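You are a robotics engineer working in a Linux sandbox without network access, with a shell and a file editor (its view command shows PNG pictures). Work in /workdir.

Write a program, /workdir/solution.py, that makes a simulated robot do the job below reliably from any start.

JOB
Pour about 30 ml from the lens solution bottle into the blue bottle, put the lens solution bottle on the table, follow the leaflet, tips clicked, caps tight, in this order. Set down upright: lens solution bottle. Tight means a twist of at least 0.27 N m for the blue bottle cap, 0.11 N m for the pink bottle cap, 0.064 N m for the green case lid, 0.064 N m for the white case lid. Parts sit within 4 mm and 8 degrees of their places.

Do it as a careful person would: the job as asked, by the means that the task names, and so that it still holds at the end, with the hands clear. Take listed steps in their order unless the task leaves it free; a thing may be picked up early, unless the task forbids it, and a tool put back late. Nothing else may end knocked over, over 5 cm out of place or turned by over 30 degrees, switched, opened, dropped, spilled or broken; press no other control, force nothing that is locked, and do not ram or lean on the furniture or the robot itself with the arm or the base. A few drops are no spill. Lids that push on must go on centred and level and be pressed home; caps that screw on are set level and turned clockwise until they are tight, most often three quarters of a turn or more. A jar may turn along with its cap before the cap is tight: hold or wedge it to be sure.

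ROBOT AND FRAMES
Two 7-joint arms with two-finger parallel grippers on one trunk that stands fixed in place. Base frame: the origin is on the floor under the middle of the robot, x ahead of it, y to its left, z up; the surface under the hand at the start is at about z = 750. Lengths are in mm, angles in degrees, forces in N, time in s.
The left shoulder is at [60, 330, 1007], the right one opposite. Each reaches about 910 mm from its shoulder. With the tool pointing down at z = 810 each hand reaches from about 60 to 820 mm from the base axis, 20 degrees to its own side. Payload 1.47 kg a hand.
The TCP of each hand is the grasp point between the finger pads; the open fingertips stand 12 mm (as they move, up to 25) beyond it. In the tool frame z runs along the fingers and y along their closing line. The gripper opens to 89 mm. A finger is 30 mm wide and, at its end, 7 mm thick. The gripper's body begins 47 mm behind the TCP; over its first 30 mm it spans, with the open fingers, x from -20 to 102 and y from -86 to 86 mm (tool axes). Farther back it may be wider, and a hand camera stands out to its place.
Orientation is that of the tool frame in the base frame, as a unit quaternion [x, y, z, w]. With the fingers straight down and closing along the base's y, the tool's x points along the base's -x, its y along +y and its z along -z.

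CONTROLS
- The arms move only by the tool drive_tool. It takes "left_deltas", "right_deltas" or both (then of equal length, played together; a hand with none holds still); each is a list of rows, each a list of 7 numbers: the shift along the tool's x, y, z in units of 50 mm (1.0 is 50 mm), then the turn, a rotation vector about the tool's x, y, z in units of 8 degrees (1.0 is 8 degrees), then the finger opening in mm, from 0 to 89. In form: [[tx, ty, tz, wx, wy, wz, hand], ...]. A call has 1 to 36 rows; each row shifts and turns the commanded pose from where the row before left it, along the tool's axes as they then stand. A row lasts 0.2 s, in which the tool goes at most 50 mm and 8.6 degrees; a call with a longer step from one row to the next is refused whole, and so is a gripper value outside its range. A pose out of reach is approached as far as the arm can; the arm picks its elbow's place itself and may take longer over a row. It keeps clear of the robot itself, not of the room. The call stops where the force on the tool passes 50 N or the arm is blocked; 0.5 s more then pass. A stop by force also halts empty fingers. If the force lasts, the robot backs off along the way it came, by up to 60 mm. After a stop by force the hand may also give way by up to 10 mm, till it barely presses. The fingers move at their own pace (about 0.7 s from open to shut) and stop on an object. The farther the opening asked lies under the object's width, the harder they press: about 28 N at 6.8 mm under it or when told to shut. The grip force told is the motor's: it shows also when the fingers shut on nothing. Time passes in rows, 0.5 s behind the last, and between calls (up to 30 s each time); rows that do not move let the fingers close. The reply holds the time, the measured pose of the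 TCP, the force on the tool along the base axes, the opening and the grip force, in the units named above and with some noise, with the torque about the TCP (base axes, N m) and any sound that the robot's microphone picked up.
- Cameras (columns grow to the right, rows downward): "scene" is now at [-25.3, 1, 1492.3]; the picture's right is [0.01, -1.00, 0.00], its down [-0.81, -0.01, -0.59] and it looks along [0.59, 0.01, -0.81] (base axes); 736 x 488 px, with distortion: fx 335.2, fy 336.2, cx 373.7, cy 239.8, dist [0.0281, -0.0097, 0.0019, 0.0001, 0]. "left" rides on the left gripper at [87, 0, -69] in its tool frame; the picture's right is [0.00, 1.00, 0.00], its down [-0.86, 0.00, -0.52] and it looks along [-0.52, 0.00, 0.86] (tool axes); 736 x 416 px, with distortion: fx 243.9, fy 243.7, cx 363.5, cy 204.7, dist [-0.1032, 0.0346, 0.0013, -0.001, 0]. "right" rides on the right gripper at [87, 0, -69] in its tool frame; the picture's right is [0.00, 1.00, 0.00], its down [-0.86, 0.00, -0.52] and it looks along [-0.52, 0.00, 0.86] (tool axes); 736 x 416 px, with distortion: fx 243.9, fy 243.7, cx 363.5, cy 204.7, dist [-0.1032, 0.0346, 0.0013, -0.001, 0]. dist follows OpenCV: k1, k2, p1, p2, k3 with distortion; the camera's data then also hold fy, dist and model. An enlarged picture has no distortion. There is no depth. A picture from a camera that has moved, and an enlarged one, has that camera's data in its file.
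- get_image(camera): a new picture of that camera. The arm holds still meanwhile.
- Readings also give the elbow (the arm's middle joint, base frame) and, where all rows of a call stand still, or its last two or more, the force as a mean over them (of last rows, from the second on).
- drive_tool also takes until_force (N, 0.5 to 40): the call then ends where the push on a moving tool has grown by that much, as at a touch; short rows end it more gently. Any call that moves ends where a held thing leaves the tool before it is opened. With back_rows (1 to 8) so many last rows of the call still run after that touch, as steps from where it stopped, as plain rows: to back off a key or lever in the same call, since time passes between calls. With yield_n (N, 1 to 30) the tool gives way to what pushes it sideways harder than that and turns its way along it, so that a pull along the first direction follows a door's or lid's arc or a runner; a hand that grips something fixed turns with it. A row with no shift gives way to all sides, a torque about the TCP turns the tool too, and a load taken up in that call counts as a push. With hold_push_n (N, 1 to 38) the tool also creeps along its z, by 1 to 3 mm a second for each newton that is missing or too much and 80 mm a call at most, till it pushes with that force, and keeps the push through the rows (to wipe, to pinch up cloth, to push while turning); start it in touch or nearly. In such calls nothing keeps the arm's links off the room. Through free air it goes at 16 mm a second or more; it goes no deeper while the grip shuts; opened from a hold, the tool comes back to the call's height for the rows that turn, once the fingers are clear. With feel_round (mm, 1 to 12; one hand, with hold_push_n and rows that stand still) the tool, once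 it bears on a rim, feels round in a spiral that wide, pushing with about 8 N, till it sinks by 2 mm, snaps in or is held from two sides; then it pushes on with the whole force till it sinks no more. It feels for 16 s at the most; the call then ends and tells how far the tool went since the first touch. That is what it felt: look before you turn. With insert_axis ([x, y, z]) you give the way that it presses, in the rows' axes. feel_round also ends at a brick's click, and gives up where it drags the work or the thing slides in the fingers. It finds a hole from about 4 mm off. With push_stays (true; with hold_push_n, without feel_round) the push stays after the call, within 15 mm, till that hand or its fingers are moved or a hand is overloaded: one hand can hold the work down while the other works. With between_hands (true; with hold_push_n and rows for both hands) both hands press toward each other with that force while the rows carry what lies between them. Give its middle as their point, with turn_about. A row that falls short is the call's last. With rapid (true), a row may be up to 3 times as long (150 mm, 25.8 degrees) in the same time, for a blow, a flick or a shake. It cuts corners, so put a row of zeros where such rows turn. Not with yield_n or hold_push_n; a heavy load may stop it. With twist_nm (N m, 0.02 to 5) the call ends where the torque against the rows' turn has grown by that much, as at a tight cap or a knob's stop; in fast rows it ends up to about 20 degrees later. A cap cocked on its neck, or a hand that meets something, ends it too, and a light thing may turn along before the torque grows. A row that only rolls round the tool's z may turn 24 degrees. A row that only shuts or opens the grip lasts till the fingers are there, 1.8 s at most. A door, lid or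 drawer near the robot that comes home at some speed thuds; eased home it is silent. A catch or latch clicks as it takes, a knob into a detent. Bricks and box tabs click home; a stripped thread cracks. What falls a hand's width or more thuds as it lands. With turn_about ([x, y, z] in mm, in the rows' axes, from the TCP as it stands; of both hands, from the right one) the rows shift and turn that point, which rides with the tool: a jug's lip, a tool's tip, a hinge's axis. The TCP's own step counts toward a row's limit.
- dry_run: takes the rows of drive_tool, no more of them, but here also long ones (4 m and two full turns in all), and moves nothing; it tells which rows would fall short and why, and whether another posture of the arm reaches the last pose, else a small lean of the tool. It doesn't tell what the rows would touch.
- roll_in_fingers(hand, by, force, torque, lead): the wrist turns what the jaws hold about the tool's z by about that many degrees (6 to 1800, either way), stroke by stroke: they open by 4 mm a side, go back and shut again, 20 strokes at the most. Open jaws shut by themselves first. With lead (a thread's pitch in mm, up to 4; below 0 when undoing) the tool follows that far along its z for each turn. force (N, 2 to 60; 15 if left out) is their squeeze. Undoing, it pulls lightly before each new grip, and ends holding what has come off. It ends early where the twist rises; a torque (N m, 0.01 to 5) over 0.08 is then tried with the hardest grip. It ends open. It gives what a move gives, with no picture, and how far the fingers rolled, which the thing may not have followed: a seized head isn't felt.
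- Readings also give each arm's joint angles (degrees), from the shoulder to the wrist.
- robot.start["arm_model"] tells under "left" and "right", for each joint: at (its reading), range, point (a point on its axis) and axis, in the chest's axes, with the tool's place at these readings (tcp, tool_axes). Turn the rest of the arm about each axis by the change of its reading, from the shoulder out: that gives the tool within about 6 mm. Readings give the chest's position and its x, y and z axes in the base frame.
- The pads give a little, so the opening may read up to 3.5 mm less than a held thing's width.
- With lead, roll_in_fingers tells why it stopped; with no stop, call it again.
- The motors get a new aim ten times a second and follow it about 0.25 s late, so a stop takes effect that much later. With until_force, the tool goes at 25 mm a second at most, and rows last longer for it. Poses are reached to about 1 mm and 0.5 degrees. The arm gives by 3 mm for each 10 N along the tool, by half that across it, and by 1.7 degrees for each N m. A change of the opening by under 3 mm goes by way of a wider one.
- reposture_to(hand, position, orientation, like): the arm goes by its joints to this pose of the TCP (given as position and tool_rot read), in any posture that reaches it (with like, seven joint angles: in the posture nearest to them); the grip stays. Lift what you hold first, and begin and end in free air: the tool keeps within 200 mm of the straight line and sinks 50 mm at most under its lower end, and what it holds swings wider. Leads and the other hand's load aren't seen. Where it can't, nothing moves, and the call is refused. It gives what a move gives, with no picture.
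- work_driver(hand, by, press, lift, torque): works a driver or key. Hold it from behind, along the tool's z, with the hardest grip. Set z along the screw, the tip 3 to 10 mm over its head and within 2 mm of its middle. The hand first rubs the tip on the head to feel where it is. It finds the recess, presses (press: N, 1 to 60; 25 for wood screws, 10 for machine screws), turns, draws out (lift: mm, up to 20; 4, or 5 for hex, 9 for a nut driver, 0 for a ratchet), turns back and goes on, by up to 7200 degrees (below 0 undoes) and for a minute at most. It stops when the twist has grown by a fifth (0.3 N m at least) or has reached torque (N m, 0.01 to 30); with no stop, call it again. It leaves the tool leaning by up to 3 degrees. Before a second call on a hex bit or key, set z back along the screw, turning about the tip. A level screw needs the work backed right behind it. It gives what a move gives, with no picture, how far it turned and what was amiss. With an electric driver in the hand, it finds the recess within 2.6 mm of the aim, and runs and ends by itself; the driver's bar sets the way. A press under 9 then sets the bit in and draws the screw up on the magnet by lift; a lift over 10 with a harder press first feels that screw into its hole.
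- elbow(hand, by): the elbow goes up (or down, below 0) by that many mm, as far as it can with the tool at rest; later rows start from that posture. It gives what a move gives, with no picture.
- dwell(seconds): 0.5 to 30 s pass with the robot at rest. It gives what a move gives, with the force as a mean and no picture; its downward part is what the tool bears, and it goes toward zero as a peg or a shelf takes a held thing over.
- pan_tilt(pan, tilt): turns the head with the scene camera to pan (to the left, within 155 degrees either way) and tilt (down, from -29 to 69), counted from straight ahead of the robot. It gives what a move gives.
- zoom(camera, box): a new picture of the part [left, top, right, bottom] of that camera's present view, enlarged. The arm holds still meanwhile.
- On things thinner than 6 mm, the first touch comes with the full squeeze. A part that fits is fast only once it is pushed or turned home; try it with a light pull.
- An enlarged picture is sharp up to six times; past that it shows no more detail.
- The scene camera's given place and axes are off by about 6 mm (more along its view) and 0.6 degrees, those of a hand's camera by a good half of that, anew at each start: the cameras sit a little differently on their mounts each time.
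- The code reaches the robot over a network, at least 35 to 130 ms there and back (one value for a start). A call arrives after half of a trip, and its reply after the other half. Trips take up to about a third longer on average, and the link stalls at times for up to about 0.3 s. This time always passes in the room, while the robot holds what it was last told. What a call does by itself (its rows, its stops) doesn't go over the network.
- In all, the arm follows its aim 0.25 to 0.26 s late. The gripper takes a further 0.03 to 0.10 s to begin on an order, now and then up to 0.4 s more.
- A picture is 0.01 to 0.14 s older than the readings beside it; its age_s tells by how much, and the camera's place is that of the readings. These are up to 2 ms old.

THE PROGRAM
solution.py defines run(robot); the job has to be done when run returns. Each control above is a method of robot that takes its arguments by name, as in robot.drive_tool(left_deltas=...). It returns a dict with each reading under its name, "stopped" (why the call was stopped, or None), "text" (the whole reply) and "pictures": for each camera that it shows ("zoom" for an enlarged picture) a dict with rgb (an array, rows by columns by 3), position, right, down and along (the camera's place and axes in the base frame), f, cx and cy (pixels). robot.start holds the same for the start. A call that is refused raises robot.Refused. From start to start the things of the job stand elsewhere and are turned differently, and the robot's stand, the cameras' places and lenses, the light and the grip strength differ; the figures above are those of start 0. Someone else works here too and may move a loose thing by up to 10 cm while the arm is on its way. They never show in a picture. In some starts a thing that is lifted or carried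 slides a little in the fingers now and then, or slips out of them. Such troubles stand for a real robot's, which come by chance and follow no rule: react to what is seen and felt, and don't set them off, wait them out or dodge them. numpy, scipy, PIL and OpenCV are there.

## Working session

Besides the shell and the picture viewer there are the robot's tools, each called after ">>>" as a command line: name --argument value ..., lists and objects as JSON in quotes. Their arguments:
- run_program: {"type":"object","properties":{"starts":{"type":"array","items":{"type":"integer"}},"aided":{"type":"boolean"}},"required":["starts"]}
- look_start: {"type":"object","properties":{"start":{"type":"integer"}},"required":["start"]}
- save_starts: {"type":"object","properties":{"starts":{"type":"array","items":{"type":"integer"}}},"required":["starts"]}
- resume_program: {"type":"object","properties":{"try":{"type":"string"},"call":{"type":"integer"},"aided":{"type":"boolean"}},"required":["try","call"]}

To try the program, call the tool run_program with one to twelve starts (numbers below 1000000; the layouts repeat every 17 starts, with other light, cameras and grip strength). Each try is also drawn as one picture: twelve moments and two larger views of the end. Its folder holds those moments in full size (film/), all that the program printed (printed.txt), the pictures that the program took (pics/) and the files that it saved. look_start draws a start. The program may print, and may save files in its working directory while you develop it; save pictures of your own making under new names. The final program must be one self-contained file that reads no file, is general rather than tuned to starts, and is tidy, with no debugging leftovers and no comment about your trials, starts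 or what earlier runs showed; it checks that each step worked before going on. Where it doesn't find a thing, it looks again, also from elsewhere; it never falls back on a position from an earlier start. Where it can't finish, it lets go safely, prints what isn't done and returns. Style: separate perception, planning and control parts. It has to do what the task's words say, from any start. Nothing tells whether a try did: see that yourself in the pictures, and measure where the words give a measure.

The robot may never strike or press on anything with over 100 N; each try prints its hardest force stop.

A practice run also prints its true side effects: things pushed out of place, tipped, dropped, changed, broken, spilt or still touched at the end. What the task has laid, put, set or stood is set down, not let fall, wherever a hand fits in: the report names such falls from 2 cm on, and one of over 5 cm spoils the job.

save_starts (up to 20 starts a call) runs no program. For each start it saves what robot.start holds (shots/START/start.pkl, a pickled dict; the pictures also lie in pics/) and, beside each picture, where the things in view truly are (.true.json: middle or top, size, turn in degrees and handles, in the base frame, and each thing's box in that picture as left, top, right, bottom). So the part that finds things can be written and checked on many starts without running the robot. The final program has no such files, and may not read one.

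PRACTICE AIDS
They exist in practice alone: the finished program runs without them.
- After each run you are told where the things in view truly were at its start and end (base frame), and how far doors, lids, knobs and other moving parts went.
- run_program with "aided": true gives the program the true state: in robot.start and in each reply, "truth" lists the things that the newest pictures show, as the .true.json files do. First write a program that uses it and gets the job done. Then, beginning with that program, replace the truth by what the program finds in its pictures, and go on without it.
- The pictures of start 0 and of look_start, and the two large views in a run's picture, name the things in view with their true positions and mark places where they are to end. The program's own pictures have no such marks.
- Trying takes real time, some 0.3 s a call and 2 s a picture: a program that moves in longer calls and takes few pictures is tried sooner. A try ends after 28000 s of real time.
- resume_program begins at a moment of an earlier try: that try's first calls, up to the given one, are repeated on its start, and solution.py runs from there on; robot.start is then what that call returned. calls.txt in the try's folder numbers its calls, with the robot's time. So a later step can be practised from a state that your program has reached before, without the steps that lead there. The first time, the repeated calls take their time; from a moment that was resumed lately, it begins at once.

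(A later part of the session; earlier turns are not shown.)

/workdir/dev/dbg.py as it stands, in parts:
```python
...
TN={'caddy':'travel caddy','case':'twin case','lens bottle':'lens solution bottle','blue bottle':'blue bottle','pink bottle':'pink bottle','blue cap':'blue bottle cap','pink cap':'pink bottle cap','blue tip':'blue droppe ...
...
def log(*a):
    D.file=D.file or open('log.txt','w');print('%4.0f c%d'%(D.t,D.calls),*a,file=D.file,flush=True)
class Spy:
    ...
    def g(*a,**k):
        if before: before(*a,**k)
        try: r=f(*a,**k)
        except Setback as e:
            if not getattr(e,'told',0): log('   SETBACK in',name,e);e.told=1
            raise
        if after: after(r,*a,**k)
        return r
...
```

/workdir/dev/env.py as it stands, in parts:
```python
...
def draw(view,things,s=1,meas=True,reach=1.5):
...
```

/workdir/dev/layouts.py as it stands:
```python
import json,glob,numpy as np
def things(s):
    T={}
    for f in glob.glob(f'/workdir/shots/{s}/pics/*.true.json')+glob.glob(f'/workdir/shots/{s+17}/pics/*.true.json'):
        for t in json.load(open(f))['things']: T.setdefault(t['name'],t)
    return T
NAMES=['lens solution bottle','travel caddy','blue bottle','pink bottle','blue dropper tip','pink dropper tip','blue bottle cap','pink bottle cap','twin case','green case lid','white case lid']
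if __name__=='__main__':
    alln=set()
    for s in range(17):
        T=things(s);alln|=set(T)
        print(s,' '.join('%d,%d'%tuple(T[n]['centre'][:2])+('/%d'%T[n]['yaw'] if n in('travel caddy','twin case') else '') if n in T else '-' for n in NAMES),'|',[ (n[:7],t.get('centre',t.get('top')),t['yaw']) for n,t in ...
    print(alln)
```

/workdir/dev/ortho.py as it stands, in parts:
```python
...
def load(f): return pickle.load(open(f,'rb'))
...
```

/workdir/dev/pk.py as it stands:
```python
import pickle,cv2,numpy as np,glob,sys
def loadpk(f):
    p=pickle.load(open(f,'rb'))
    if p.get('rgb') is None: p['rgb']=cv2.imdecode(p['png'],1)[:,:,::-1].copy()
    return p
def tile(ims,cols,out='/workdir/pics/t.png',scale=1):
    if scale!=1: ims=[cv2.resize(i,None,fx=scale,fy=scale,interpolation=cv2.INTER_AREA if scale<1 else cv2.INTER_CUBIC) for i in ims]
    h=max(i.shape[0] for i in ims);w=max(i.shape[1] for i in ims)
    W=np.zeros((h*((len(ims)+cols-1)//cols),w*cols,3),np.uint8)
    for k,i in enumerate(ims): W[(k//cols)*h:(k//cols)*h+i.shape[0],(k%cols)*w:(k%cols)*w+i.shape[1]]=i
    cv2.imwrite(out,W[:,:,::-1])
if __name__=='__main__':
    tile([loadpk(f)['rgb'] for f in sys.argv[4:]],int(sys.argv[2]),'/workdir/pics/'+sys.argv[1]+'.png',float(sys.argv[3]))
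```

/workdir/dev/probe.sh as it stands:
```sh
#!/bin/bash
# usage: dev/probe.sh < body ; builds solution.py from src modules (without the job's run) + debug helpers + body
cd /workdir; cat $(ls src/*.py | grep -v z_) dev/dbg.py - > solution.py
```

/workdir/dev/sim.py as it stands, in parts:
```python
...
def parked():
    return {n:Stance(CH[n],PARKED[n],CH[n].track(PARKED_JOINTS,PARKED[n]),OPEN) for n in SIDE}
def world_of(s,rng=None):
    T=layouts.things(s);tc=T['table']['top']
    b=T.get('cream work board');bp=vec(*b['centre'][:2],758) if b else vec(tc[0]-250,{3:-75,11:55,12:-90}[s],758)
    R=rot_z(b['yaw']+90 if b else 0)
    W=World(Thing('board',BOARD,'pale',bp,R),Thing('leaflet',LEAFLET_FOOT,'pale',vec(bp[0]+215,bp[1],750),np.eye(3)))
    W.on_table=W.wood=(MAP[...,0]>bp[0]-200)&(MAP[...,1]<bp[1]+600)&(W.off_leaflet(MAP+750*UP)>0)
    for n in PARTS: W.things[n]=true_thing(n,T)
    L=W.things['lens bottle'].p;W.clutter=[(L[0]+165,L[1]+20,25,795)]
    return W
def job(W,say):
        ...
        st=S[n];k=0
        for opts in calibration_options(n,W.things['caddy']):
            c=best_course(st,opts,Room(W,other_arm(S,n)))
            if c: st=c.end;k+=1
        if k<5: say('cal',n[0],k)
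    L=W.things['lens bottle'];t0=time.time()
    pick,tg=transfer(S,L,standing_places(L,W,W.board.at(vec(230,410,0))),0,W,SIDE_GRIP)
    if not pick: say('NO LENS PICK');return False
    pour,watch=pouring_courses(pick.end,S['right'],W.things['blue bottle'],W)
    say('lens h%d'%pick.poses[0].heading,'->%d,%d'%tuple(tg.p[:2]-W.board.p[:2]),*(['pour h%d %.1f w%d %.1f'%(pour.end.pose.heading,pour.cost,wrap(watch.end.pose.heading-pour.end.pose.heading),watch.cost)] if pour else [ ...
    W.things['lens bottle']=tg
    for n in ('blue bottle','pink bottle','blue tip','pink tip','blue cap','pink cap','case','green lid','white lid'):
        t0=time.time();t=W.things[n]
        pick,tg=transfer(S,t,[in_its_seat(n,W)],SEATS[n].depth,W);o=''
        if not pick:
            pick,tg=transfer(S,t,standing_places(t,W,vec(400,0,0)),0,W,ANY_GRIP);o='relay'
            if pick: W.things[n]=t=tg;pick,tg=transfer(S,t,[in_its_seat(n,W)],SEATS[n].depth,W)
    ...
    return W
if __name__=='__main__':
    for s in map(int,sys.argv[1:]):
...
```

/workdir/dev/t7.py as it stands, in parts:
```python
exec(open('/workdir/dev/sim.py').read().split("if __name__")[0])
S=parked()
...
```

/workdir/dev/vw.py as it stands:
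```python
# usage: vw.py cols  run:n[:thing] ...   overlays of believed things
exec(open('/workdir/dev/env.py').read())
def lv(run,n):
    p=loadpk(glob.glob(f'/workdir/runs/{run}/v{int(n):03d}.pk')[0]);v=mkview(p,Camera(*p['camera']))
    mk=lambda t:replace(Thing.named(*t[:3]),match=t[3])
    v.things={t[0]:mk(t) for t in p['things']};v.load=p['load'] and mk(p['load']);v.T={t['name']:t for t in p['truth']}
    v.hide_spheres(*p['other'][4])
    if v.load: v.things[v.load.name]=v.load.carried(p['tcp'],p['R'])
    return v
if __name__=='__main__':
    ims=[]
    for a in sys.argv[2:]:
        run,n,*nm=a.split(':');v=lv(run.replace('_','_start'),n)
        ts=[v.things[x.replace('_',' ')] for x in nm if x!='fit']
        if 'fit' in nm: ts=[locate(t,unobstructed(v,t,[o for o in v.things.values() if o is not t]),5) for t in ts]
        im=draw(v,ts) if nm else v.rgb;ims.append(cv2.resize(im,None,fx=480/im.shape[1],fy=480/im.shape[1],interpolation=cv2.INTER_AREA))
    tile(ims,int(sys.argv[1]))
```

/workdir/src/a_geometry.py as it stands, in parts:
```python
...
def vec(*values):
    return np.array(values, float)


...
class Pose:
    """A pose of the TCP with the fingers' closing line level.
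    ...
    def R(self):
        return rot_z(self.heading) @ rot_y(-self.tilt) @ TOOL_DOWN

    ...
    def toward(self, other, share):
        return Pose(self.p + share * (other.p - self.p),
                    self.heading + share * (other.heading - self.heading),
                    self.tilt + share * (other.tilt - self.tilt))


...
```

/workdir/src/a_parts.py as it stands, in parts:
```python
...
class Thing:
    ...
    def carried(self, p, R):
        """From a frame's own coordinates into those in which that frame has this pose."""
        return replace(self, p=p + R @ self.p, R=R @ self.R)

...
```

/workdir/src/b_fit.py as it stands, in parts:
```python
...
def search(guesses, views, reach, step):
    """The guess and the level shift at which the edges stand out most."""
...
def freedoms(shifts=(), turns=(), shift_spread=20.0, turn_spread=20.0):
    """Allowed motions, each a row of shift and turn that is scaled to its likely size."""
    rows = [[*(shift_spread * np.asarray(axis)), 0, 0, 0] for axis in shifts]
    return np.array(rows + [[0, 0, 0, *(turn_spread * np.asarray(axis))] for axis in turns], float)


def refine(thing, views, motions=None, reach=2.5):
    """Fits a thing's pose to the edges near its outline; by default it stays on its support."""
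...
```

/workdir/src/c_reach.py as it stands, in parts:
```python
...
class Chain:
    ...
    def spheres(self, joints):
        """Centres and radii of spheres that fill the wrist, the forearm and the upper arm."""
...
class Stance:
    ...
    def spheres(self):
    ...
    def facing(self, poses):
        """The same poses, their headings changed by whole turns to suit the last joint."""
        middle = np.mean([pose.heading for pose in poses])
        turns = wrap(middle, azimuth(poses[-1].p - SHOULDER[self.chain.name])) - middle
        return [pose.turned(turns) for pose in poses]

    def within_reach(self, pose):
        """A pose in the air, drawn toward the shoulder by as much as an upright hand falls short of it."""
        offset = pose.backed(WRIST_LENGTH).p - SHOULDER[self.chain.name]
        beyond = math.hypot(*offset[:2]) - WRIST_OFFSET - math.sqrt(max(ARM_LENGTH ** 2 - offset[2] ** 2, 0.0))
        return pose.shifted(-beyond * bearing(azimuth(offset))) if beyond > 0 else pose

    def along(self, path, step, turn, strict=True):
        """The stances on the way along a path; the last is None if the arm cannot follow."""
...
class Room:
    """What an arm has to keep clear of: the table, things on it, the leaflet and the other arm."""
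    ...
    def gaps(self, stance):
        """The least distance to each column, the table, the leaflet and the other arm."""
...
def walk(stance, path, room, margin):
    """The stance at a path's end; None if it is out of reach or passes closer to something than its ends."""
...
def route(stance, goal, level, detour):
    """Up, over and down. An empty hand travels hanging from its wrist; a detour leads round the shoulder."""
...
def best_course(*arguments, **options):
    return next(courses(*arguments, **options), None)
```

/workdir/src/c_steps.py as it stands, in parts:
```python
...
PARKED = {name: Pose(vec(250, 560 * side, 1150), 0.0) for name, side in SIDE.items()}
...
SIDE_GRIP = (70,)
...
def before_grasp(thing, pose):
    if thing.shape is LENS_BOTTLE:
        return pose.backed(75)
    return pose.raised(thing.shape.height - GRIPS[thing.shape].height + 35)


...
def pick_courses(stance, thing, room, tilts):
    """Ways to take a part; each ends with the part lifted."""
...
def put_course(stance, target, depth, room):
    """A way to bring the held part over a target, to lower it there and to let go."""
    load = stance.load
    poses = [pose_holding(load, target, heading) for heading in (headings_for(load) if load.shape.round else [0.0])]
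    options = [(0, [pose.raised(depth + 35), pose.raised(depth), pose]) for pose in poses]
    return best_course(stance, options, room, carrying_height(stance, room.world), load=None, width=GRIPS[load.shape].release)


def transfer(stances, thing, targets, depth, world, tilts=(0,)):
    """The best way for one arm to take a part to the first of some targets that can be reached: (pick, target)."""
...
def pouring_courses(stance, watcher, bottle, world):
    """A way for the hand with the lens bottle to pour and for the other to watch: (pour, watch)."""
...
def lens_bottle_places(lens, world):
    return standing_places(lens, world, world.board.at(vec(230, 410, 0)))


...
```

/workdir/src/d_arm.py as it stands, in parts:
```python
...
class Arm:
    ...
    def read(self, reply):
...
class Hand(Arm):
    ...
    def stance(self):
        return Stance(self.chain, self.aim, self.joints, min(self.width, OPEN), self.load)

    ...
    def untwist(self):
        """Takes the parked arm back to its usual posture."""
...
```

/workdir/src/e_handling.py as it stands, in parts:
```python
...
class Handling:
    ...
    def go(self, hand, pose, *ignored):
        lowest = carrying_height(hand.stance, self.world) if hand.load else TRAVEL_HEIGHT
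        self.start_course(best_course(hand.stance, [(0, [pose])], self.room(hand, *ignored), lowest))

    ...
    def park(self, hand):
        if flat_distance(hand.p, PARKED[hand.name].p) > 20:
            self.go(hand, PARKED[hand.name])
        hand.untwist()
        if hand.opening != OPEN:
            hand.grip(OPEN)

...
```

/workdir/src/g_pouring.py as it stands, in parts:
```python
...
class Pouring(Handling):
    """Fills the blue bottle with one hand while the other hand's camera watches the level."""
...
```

View /workdir/pics/t.png

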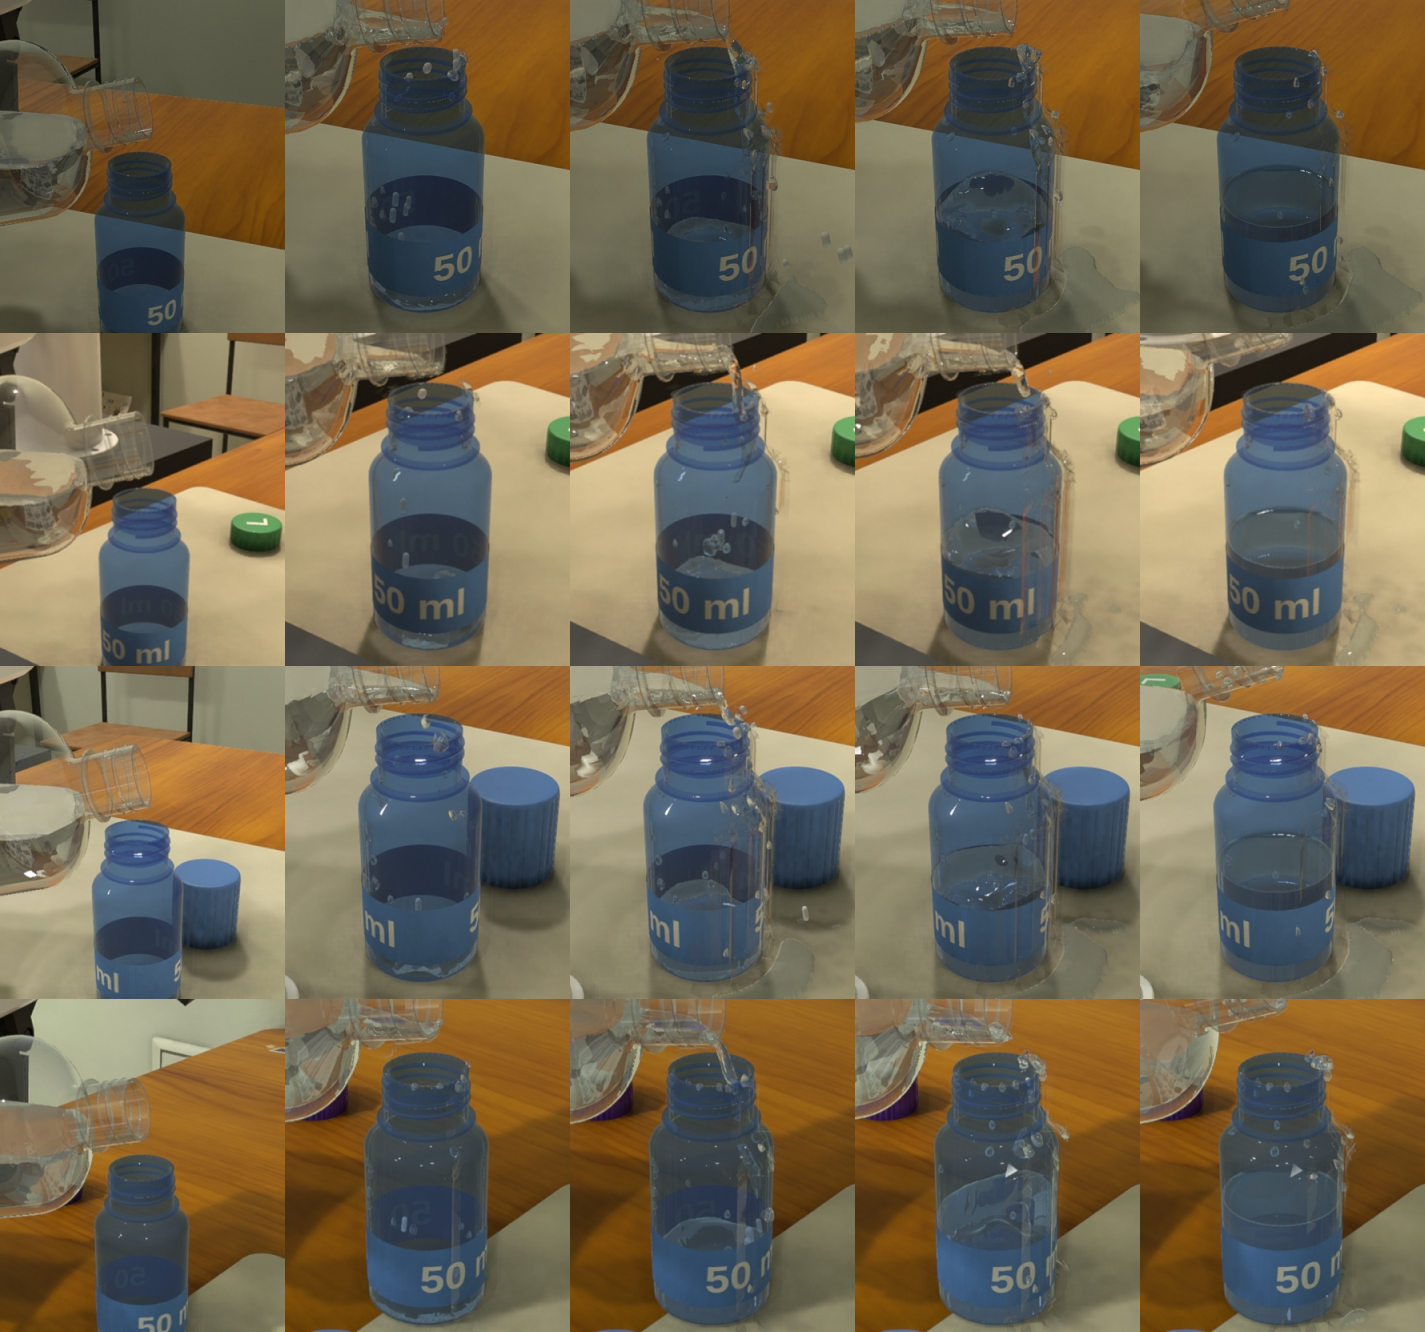

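```bash
cd /workdir; tail -4 runs/030_start3/calls.txt | cut -c1-400; cat > /tmp/t.py <<'E'
exec(open('/workdir/dev/sim.py').read().split("if __name__")[0])
def chain(s):
    W=world_of(s);S=parked();L=W.things['lens bottle']
    pick,tg=transfer(S,L,lens_bottle_places(L,W),0,W,SIDE_GRIP);del W.things['lens bottle']
    pour,watch=pouring_courses(pick.end,S['right'],W.things['blue bottle'],W)
    back=walk(pour.end,pour.poses[::-1],Room(W,watch.end),.5)
    print(s,'gap to other at lean0',Room(W,S['right']).gaps(back)[[0,1,-1]],back.pose,back.joints)
    put=put_course(back,tg,0,Room(W,S['right']));print(' put',put.end.pose,put.end.joints)
    print('  gaps',[round(Room(W,S['right']).gaps(x)[-1]) for x in back.along(put.path,30,8)][:12],put.path[:2])
    W.things['lens bottle']=tg;st=put.end;st=list(st.along([st.within_reach(before_grasp(tg,st.pose))],20,8))[-1]
    room=Room(W,S['right']);c=best_course(st,[(0,[PARKED['left']])],room);print(' park',c and 'ok',st.joints)
    if not c:
        for d in (0,90,180):
            path=route(st,st.facing([PARKED['left']])[0],970,d);ss=list(st.along(path,20,8))
            print('  ',d,len(ss),ss[-1] is None,ss[-2].pose,ss[-2].joints,min(room.gaps(x).min() for x in ss if x))
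for s in (2,6,3): chain(s)
E
python3 /tmp/t.py
```

```text
181 346.1 s drive_tool
182 346.1 s dry_run
183 351.7 s drive_tool
184 352.0 s dry_run
2 gap to other at lean0 [203.24 174.36 154.02] Pose(p=array([291.97,  63.68, 886.05]), heading=np.float64(29.999999999999993), tilt=70.0) [-10.9  -77.54  98.32 145.09  13.44  52.47  93.97]
 put Pose(p=array([651.18, 379.12, 824.05]), heading=np.float64(60.00000000000001), tilt=70.0) [-103.48  -84.49  108.05  118.86   12.19   17.     87.69]
  gaps [151, 144, 163, 183, 205, 229, 243, 237, 234, 227, 222, 213] [Pose(p=array([291.97,  63.68, 922.05]), heading=np.float64(29.999999999999993), tilt=70.0), Pose(p=array([291.97,  63.68, 922.05]), heading=np.float64(29.999999999999993), tilt=70.0)]
 park ok [-91.5  -81.72 105.3  122.9   11.62  25.25  88.27]
6 gap to other at lean0 [178.87 236.08 217.66] Pose(p=array([429.59,  57.37, 886.05]), heading=np.float64(20.0), tilt=70.0) [-34.   -84.74 102.32 145.04  33.05  21.8   69.79]
 put Pose(p=array([632.7 , 350.07, 824.05]), heading=np.float64(20.0), tilt=70.0) [-117.16  -68.06  123.1   138.73   15.92  -48.68   56.63]
  gaps [216, 216, 234, 236, 238, 234, 225, 213, 210, 216, 229, 248] [Pose(p=array([429.59,  57.37, 922.05]), heading=np.float64(20.0), tilt=70.0), Pose(p=array([429.59,  57.37, 922.05]), heading=np.float64(20.0), tilt=70.0)]
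 park None [-103.93  -61.4   120.9   152.82   20.19  -49.52   55.04]
   0 36 False Pose(p=array([ 257.36,  544.3 , 1140.53]), heading=np.float64(1.05263157894737), tilt=0.0) [-28.3  -34.92 -12.05 118.59  -6.94  95.7  -37.81] 42.7300564895384
   90 38 False Pose(p=array([ 264.17,  548.87, 1141.82]), heading=np.float64(0.9090909090909101), tilt=0.0) [-34.35 -32.75  -8.23 117.44  -4.45  95.04 -40.73] 42.7300564895384
   180 44 False Pose(p=array([ 267.27,  553.16, 1143.57]), heading=np.float64(0.7142857142857135), tilt=0.0) [-40.08 -31.34  -4.66 116.46  -2.4   94.8  -43.54] 42.7300564895384
3 gap to other at lean0 [313.79  62.57  32.01] Pose(p=array([ 331.68, -140.04,  886.05]), heading=np.float64(10.0), tilt=70.0) [-34.88 -69.22 104.77 118.44  -7.68  38.98 100.99]
 put Pose(p=array([665.12, 333.18, 824.05]), heading=np.float64(30.000000000000014), tilt=70.0) [-103.96  -85.63  105.78  131.18   -8.78  -24.82   98.27]
  gaps [29, 28, 52, 77, 102, 127, 153, 179, 201, 207, 213, 217] [Pose(p=array([ 331.68, -140.04,  922.05]), heading=np.float64(10.0), tilt=70.0), Pose(p=array([ 331.68, -140.04,  922.05]), heading=np.float64(10.0), tilt=70.0)]
 park None [-89.1  -80.43 103.61 143.5   -9.59 -21.51  97.92]
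   0 40 False Pose(p=array([ 258.32,  544.52, 1142.17]), heading=np.float64(1.304347826086957), tilt=0.0) [-24.36 -35.17 -14.39 118.08  -8.3   96.18 -35.75] 42.73005648953841
   90 42 False Pose(p=array([ 263.16,  548.44, 1143.57]), heading=np.float64(1.0714285714285712), tilt=0.0) [-31.48 -33.07 -10.07 117.15  -5.49  95.5  -39.37] 42.73005648953841
   180 47 False Pose(p=array([ 266.04,  551.42, 1144.71]), heading=np.float64(0.882352941176471), tilt=0.0) [-38.5  -31.73  -5.63 116.47  -2.94  95.14 -42.65] 42.73005648953841
```

```bash
cd /workdir; dev/probe.sh <<'E'
import re
def run(robot):
    J=Pouring(Spy(robot));L,R=J.hands['left'],J.hands['right']
    for h in J.hands.values(): h.untwist()
    rng=np.random.default_rng(1);out=[]
    def parts(st):
        c,r=st.spheres();return c,r
    for pose in (PARKED['right'],Pose(vec(480,-60,960),60,70),Pose(vec(450,0,980),0,0),Pose(vec(450,100,980),100,30)):
        if pose is not PARKED['right']: J.go(R,pose)
        oc,orr=R.stance.spheres()
        for k in range(40):
            goal=Pose(rng.uniform((200,-420,930),(560,0,1200)),rng.uniform(-140,40),rng.choice([0,0,40,70]))
            path=[Pose(vec(330,330,goal.p[2]),goal.heading/2,goal.tilt/2),goal]
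            rows=L.rows(path[:1],400,80,89,ease=False);n0=len(rows)
            sts=[x for x in L.stance.along(path[:1],20,8)]
            if sts[-1] is None: continue
            N=36-n0;poses=[path[0].toward(goal,(i+1)/N) for i in range(N)]
            rows=L.rows([path[0],*poses],400,80,89,ease=False)[:36]
            t=robot.dry_run(left_deltas=rows)['text'];m=re.search(r'\(row (\d+): ([^;]*)',t)
            upto=int(m.group(1))-n0 if m else N
            if upto<1: continue
            sts=[x for x in sts[-1].along(poses[:upto],50,20,strict=False)]
            if sts[-1] is None: continue
            G=[]
            for st in (sts[-1:] if m and 'other arm' in m.group(2) else sts[:-1]):
                c,r=st.spheres();g=distance.cdist(c,oc)-r[:,None]-orr
                G.append((g[-13:,-13:].min(),g[-22:-13,-13:].min(),g[-13:,-22:-13].min(),g[:-22,-13:].min(),g[-13:,:-22].min(),g[:-13,:-13].min(),*np.unravel_index(g[-22:,-22:].argmin(),(22,22))))
            if G and (m and 'other arm' in m.group(2) or np.min(G,0)[:6].min()<30): log('REF' if m and 'other arm' in m.group(2) else 'ok ',np.round(np.min(G,0)).astype(int),m and m.group(2)[:25])
        J.park(R)
E
```

```text
(no output)
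```

>>> run_program --starts '[0]' --aided true

```text
start 0: the program ran to its end; ended at 55 s after 171 calls; force stops 0; side effects: none; picture: runs/031_start0/film.png
truly, at the start (base frame, mm): lens solution bottle middle [443.0, 334.0, 828.0], turned -104.0 degrees; blue bottle middle [518.0, 91.0, 796.0], turned 172.0 degrees; table top [665.0, -20.0, 750.0], turned -90.0 degrees; travel caddy middle [528.0, -57.0, 772.0], turned 166.0 degrees; pink bottle middle [376.0, -293.0, 796.0], turned -144.0 degrees; twin case middle [556.0, -181.0, 767.0], turned -163.0 degrees; blue dropper tip middle [268.0, 41.0, 770.0], turned -136.0 degrees; blue bottle cap middle [377.0, 160.0, 775.0], turned -54.0 degrees; pink dropper tip middle [509.0, -278.0, 770.0], turned -179.0 degrees; pink bottle cap middle [450.0, -203.0, 775.0], turned 153.0 degrees; green case lid middle [278.0, -46.0, 764.0], turned 96.0 degrees; white case lid middle [418.0, -409.0, 764.0], turned 57.0 degrees
truly, at the end (base frame, mm): lens solution bottle middle [443.0, 334.0, 828.0], turned -104.0 degrees; blue bottle middle [518.0, 91.0, 796.0], turned 172.0 degrees; table top [665.0, -20.0, 750.0], turned -90.0 degrees; travel caddy middle [528.0, -57.0, 772.0], turned 166.0 degrees; pink bottle middle [376.0, -293.0, 796.0], turned -144.0 degrees; twin case middle [556.0, -181.0, 767.0], turned -163.0 degrees; blue dropper tip middle [268.0, 41.0, 770.0], turned -136.0 degrees; blue bottle cap middle [377.0, 160.0, 775.0], turned -54.0 degrees; pink dropper tip middle [509.0, -278.0, 770.0], turned -179.0 degrees; pink bottle cap middle [450.0, -203.0, 775.0], turned 153.0 degrees; green case lid middle [278.0, -46.0, 764.0], turned 96.0 degrees; white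 case lid middle [418.0, -409.0, 764.0], turned 57.0 degrees
truly, parts that move: lens solution bottle flip lid turns from 0 (shut) to 150 (open) degrees: -0 at the start, -0 to -0 on the way, -0 at the end
```

```bash
cd /workdir; cut -c9-90 runs/031_start0/log.txt | sort -k2,2 | awk '{$1="";print}' | sort | head -90 | cut -c1-50 | paste - -
```

```text
 [ -1 0 61 10 133 -20 9 11] the arm would meet the	 [ -5 -33 243 40 272 39 3 11] the arm would meet t
 [ -5 -55 74 21 105 -20 3 11] the arm would meet t	 [ -8 -39 131 -21 219 30 1 11] the arm would meet 
 [ 1 -21 63 -26 171 -3 1 11] the arm would meet th	 [ 14 -33 252 73 275 104 3 16] the arm would meet 
 [ 15 -57 96 42 112 12 3 11] the arm would meet th	 [ 17 -24 174 74 196 25 3 14] the arm would meet t
 [ 17 14 135 -17 228 -6 4 11] the arm would meet t	 [ 19 -20 304 55 326 106 3 17] the arm would meet 
 [ 20 -5 118 -23 173 -19 1 11] the arm would meet 	 [ 30 26 273 -20 328 75 1 11] the arm would meet t
 [ 33 29 224 -29 280 48 1 13] the arm would meet t	 [ 35 -3 312 -3 335 189 2 19] the arm would meet t
 [ 38 -12 72 -15 140 -33 1 11] the arm would meet 	 [ 40 -35 229 -14 277 51 6 11] the arm would meet 
 [ 42 -35 110 -7 176 21 1 11] the arm would meet t	 [ 46 -7 129 28 192 6 6 11] None
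 [ 46 4 129 35 183 -11 6 2] the arm would meet the	 [ 47 -10 106 27 210 0 6 11] the arm would meet th
 [ 49 34 261 -26 316 73 1 14] the arm would meet t	 [ 51 -15 124 25 105 23 2 11] the arm would meet t
 [ 56 5 140 26 183 -15 6 1] the arm would meet the	 [ 59 19 118 -11 204 10 1 11] the arm would meet t
 [ 6 -47 75 55 98 32 3 11] the arm would meet the 	 [ 6 -6 89 11 144 -23 5 11] the arm would meet the
 [ 60 56 332 30 383 155 3 15] None	 [ 62 -22 238 25 278 54 6 10] the arm would meet t
 [ 64 -25 129 15 232 1 6 11] the arm would meet th	 [ 65 -16 140 32 217 2 6 11] the arm would meet th
 [ 65 68 223 -5 267 69 6 6] the arm would meet the	 [ 67 20 57 60 77 -41 0 0] None
 [ 67 53 146 -7 156 -38 6 3] the arm would meet th	 [ 68 131 357 70 313 192 9 19] the arm would meet 
 [ 69 -21 173 39 211 1 6 11] the arm would meet th	 [ 73 -21 214 -51 322 21 6 11] the arm would meet 
 [ 74 24 131 43 197 -14 6 1] the arm would meet th	 [ 75 107 87 84 153 -17 0 6] None
 [ 75 59 268 -11 327 86 1 15] the arm would meet t	 [ 77 25 119 64 183 -16 6 1] the arm would meet th
 [ 77 36 195 -13 212 3 6 6] the arm would meet the	 [ 79 28 145 33 113 -29 6 2] the arm would meet th
 [ 8 -27 241 56 264 116 3 16] the arm would meet t	 [ 80 -1 93 54 158 -32 0 6] the arm would meet the
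 [ 80 34 133 -33 249 14 4 11] the arm would meet t	 [ 83 -42 225 31 259 28 6 11] the arm would meet t
 [ 85 -41 184 -25 243 0 6 13] the arm would meet t	 [ 87 -41 216 -30 271 21 6 13] the arm would meet 
 [ 87 35 249 -25 270 52 6 11] the arm would meet t	 [ 88 -6 142 27 254 -11 6 3] the arm would meet th
 [ 90 25 155 -38 243 39 1 11] the arm would meet t	 [ 93 -41 180 -42 292 0 6 13] the arm would meet t
 [ 93 9 99 59 162 -22 6 1] the arm would meet the 	 [ 96 -24 177 -6 253 16 6 11] the arm would meet t
 [ 96 -7 152 25 233 -10 6 3] the arm would meet th	 [-10 -33 122 5 153 -18 2 11] the arm would meet t
 [-13 -20 182 10 229 26 3 11] the arm would meet t	 [-14 -20 46 27 89 -43 0 0] the arm would meet the
 [-16 -17 46 36 88 -31 0 0] the arm would meet the	 [-17 -67 75 6 144 -19 3 11] the arm would meet th
 [-21 -48 106 10 170 7 3 11] the arm would meet th	 [-26 -47 137 64 183 17 3 13] the arm would meet t
 [-29 -22 50 69 78 -43 0 4] the arm would meet the	 [-29 -68 61 50 107 -26 3 11] the arm would meet t
 [-30 -57 61 47 110 0 3 11] the arm would meet the	 [-30 -58 60 44 112 -16 3 11] the arm would meet t
 [-32 -3 330 95 296 232 9 19] the arm would meet t	 [-38 -60 133 -31 219 60 2 13] the arm would meet 
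 [-42 -63 120 6 195 29 3 13] the arm would meet th	 [-47 -37 46 70 113 100 11 11] the arm would meet 
 [-53 -45 30 14 110 -39 9 11] the arm would meet t	 [-56 -65 131 19 197 14 3 13] the arm would meet t
 [-63 -32 62 49 88 5 2 11] None	 [100 -22 140 56 190 -24 6 11] the arm would meet 
 [100 -34 103 -10 131 -24 6 11] the arm would meet	 [101 -15 279 14 284 105 6 14] the arm would meet 
 [104 -28 178 29 243 36 6 11] the arm would meet t	 [104 -31 144 51 193 -30 6 11] the arm would meet 
 [105 -11 149 43 230 -12 6 3] the arm would meet t	 [105 -22 208 -30 306 34 6 11] the arm would meet 
 [106 -42 184 26 267 18 6 11] the arm would meet t	 [107 -19 168 -30 265 3 6 11] the arm would meet t
 [111 49 135 37 235 -19 4 11] the arm would meet t	 [112 -15 255 47 255 69 6 6] the arm would meet th
 [112 35 318 18 347 108 6 14] the arm would meet t	 [113 -9 281 4 284 64 6 13] the arm would meet the
 [116 3 173 -19 231 -21 6 11] the arm would meet t	 [12 8 75 43 81 -9 6 6] None
 [120 75 203 -10 241 19 0 6] the arm would meet th	 [120 76 174 -2 248 -11 6 3] the arm would meet th
```

```bash
cd /workdir; python3 - <<'E'
import re
n=0
for l in open('runs/031_start0/log.txt'):
    if 'REF' in l:
        g=[int(x) for x in re.findall(r'-?\d+',l[l.index('['):l.index(']')])];n+=1
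        if min(g[:6])>0: print(l[:12],g)
print(n)
E
cat > /tmp/t.py <<'E'
exec(open('/workdir/dev/sim.py').read().split("if __name__")[0])
W=world_of(1);S=parked();L=W.things['lens bottle']
pick=next(pick_courses(S['right'],L,Room(W,S['left'],['lens bottle']),SIDE_GRIP));print(pick.end.pose);del W.things['lens bottle']
pour,watch=pouring_courses(pick.end,S['left'],W.things['blue bottle'],W)
print([round(Room(W,pick.end).gaps(x)[-1]) for x in S['left'].along(watch.path,50,20)])
E
python3 /tmp/t.py
```

```text
   6 c2 REF  [68, 131, 357, 70, 313, 192, 9, 19]
  15 c5 REF  [112, 35, 318, 18, 347, 108, 6, 14]
85
Pose(p=array([433.82, 253.12, 854.05]), heading=np.float64(120.0), tilt=70.0)
[288, 255, 209, 166, 127, 81, 40, 17, 24, 9, -25, -34, -47, -58, -68, -72]
```

```bash
cd /workdir; cat > dev/t9.py <<'E'
exec(open('/workdir/dev/vw.py').read().split("if __name__")[0])
import re
ims=[]
for r in ('028_start2','028_start5','028_start6'):
    for n in re.findall(r'v(\d+) load',open(f'/workdir/runs/{r}/log.txt').read()):
        v=lv(r,n);p,R=v.pk['tcp'],v.pk['R'];h=v.load.carried(p,R);T=vec(*v.T[TN[h.name]]['centre'])
        f=refine(h,[v],freedoms([R[:,0],R[:,1]],[],3.0))
        g=refine(h,[v],freedoms([R[:,2],R[:,1]],[],3.0))
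        print(r[-1],n,v.pk['hand'][0],h.name.ljust(11),'believed-true',R.T@(h.middle-T),'xy fit-true',R.T@(f.middle-T),'%.2f'%f.match,'zy fit move',R.T@(g.middle-h.middle),'%.2f'%g.match)
        if r=='028_start2' and n in('20','25','31','43','60'): ims.append(cv2.resize(draw(v,[f])[:,120:616],None,fx=1,fy=1))
v=lv('030_start2',58);ims.append(draw(v,[v.things['lens bottle']])[:,120:616])
tile(ims,3)
E
python3 dev/t9.py
```

```text
2 20 r blue bottle believed-true [ 1.86 -0.1   0.3 ] xy fit-true [0.68 1.19 0.3 ] 0.78 zy fit move [-0.    1.27 -0.64] 0.67
2 25 r pink bottle believed-true [ 1.91 -0.07  0.3 ] xy fit-true [1.38 0.   0.3 ] 0.70 zy fit move [-0.    0.05 -0.38] 0.73
2 31 l blue tip    believed-true [ 0.26 -0.15  0.  ] xy fit-true [-0.66  0.14  0.  ] 0.84 zy fit move [ 0.    0.5  -1.13] 0.76
2 37 l pink tip    believed-true [ 0.31 -0.01 -0.3 ] xy fit-true [-0.2  -0.38 -0.3 ] 0.76 zy fit move [-0.   -0.28 -0.63] 0.71
2 43 l blue cap    believed-true [0.08 0.54 1.5 ] xy fit-true [-1.51  0.11  1.5 ] 1.00 zy fit move [ 0.   -0.48 -1.77] 1.00
2 49 l pink cap    believed-true [-0.19  0.1   0.5 ] xy fit-true [-0.64 -0.56  0.5 ] 0.98 zy fit move [-0.   -0.69 -0.4 ] 0.98
2 60 r case        believed-true [0.18 0.36 0.1 ] xy fit-true [-0.7  -0.78  0.1 ] 0.84 zy fit move [-0.   -1.17 -0.86] 0.80
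5 20 r blue bottle believed-true [-0.76  0.14  0.6 ] xy fit-true [-0.17 -0.6   0.6 ] 0.75 zy fit move [ 0.   -0.74  0.37] 0.75
5 25 r pink bottle believed-true [-1.56  0.01  0.41] xy fit-true [-2.89  1.02  0.41] 0.49 zy fit move [0.   0.84 0.91] 0.64
5 31 l blue tip    believed-true [ 0.72 -0.6   0.41] xy fit-true [-0.52  0.87  0.41] 0.68 zy fit move [-0.    1.79 -1.62] 0.71
5 37 r pink tip    believed-true [ 2.04 -0.    0.21] xy fit-true [0.89 1.68 0.21] 0.74 zy fit move [-0.    1.98 -1.41] 0.57
5 43 l blue cap    believed-true [-0.72  0.4   0.4 ] xy fit-true [-0.91  1.3   0.4 ] 1.00 zy fit move [ 0.    0.94 -0.25] 1.00
5 49 r pink cap    believed-true [-1.04 -0.14  0.9 ] xy fit-true [-2.07 -0.76  0.9 ] 1.00 zy fit move [-0.   -0.67 -1.15] 1.00
5 63 l case        believed-true [-53.68 168.67 -62.9 ] xy fit-true [-53.6  166.42 -62.9 ] 0.08 zy fit move [-0.   -1.53  0.67] 0.05
6 20 l blue bottle believed-true [1.08 0.23 0.3 ] xy fit-true [ 0.97 -0.83  0.3 ] 0.68 zy fit move [ 0.   -1.06  0.02] 0.68
6 25 r pink bottle believed-true [ 2.51 -0.17 -0.3 ] xy fit-true [ 1.53  0.94 -0.3 ] 0.75 zy fit move [ 0.    1.02 -0.56] 0.69
6 31 r blue tip    believed-true [ 1.89 -0.17  0.5 ] xy fit-true [ 0.03 -0.16  0.5 ] 0.76 zy fit move [ 0.   -0.1  -2.58] 0.53
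6 37 r pink tip    believed-true [ 1.18 -0.16  0.4 ] xy fit-true [ 0.46 -0.93  0.4 ] 0.80 zy fit move [ 0.   -1.   -0.74] 0.72
6 43 l blue cap    believed-true [-1.54  0.22  0.3 ] xy fit-true [-1.38 -0.5   0.3 ] 0.96 zy fit move [-0.   -0.72  0.07] 0.96
6 49 l pink cap    believed-true [-1.7  -0.58  1.19] xy fit-true [-2.09 -0.75  1.19] 1.00 zy fit move [-0.   -0.18 -0.54] 1.00
```

View /workdir/pics/t.png

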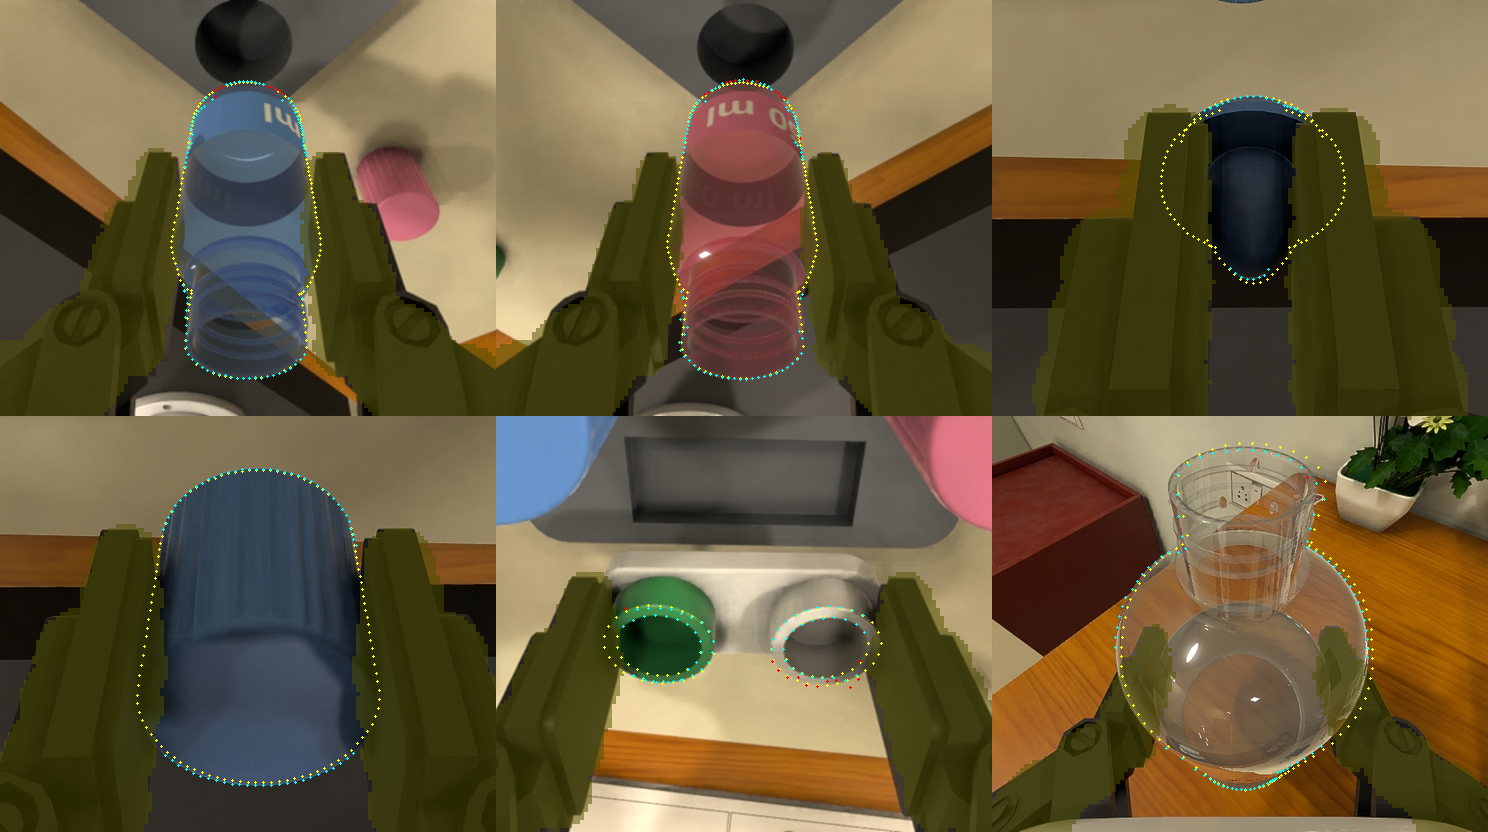

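```bash
cd /workdir; cat > /tmp/t.py <<'E'
exec(open('/workdir/dev/env.py').read())
for r,rg in (('028_start2',range(16,44)),('030_start0',range(30,44))):
  for n in rg:
    p=pickle.load(open(f'/workdir/runs/{r}/v{n:03d}.pk','rb'))
    print(n,p['hand'][0],p['R'].T@(np.array(p['position'])-p['tcp']),p.get('age_s'),end=' | ' if n%3 else '\n')
print({k:v for k,v in p.items() if k not in('png','truth','things','other','rgb','camera','load')})
E
python3 /tmp/t.py
```

```text
16 r [ 85.23   0.31 -68.96] 0.055 | 17 r [ 87.96   0.56 -69.08] 0.026 | 18 r [ 87.76   0.56 -68.98] 0.029
19 r [ 86.93   1.03 -69.01] 0.035 | 20 r [ 86.92   1.17 -68.91] 0.049 | 21 r [ 86.82   0.82 -68.87] 0.042
22 r [ 87.46   0.85 -69.28] 0.053 | 23 r [ 87.6   0.2 -68.5] 0.054 | 24 r [ 87.68  -0.22 -69.04] 0.028
25 r [ 87.68  -0.22 -69.14] 0.055 | 26 r [ 87.48  -0.31 -68.94] 0.055 | 27 l [ 86.14  -1.   -69.23] 0.045
28 l [ 86.24  -1.2  -69.03] 0.024 | 29 l [ 86.26  -0.71 -69.07] 0.029 | 30 l [ 86.36  -0.61 -69.07] 0.036
31 l [ 86.36  -0.61 -69.07] 0.05 | 32 l [ 86.4   -0.84 -69.2 ] 0.045 | 33 l [ 86.64  -0.76 -68.93] 0.054
34 l [ 86.02  -1.02 -69.44] 0.034 | 35 l [ 86.26  -1.28 -68.97] 0.054 | 36 l [ 86.26  -1.28 -68.97] 0.025
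37 l [ 86.36  -1.18 -68.97] 0.029 | 38 l [ 86.09  -0.92 -69.12] 0.026 | 39 l [ 86.26  -0.88 -68.97] 0.029
40 l [ 86.16  -1.15 -69.17] 0.032 | 41 l [ 86.18  -0.99 -68.66] 0.053 | 42 l [ 86.18  -0.89 -68.66] 0.027
43 l [ 86.18  -0.89 -68.66] 0.041 | 30 r [ 87.07  -1.1  -69.6 ] 0.055
31 r [ 87.07  -1.1  -69.6 ] 0.024 | 32 r [ 87.07  -1.1  -69.6 ] 0.027 | 33 r [ 87.07  -1.1  -69.6 ] 0.029
34 r [ 87.07  -1.1  -69.6 ] 0.032 | 35 r [ 87.07  -1.1  -69.6 ] 0.035 | 36 r [ 87.07  -1.1  -69.6 ] 0.027
37 r [ 86.99  -1.14 -69.55] 0.04 | 38 r [ 87.07  -1.1  -69.6 ] 0.042 | 39 r [ 87.07  -1.1  -69.6 ] 0.055
40 r [ 87.07  -1.1  -69.6 ] 0.024 | 41 r [ 87.07  -1.1  -69.6 ] 0.037 | 42 r [ 87.07  -1.1  -69.6 ] 0.049
43 r [ 87.07  -1.1  -69.6 ] 0.052 | {'position': array([592.8, -89.2, 914.3]), 'right': array([-0.94, -0.34, -0.  ]), 'down': array([-0.16,  0.44,  0.88]), 'along': array([-0.3 ,  0.83, -0.47]), 'f': 942.8, 'cx': 347.0, 'cy': 263.3, 'age_s': 0.052, 'tcp': array([554.1,  14.3, 899.6]), 'R': array([[ 0.29, -0.94, -0.18],
       [-0.81, -0.34,  0.49],
       [-0.52, -0.  , -0.86]]), 'width': 88.6, 'hand': 'right', 't': 257.7}
```

```bash
cd /workdir; cat > /tmp/t.py <<'E'
exec(open('/workdir/dev/vw.py').read().split("if __name__")[0])
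ims=[]
for r in ('030_start0','030_start6','030_start11'):
    for n in (18,21,23):
        v=lv(r,n);v.hidden[:]=0;ims.append(draw(v,[v.things['lens bottle']] if n==21 else [],meas=False,s=2)[:660,480:1000])
tile([cv2.resize(i,None,fx=.75,fy=.75,interpolation=cv2.INTER_AREA) for i in ims],5)
E
python3 /tmp/t.py
```

```text
(no output)
```

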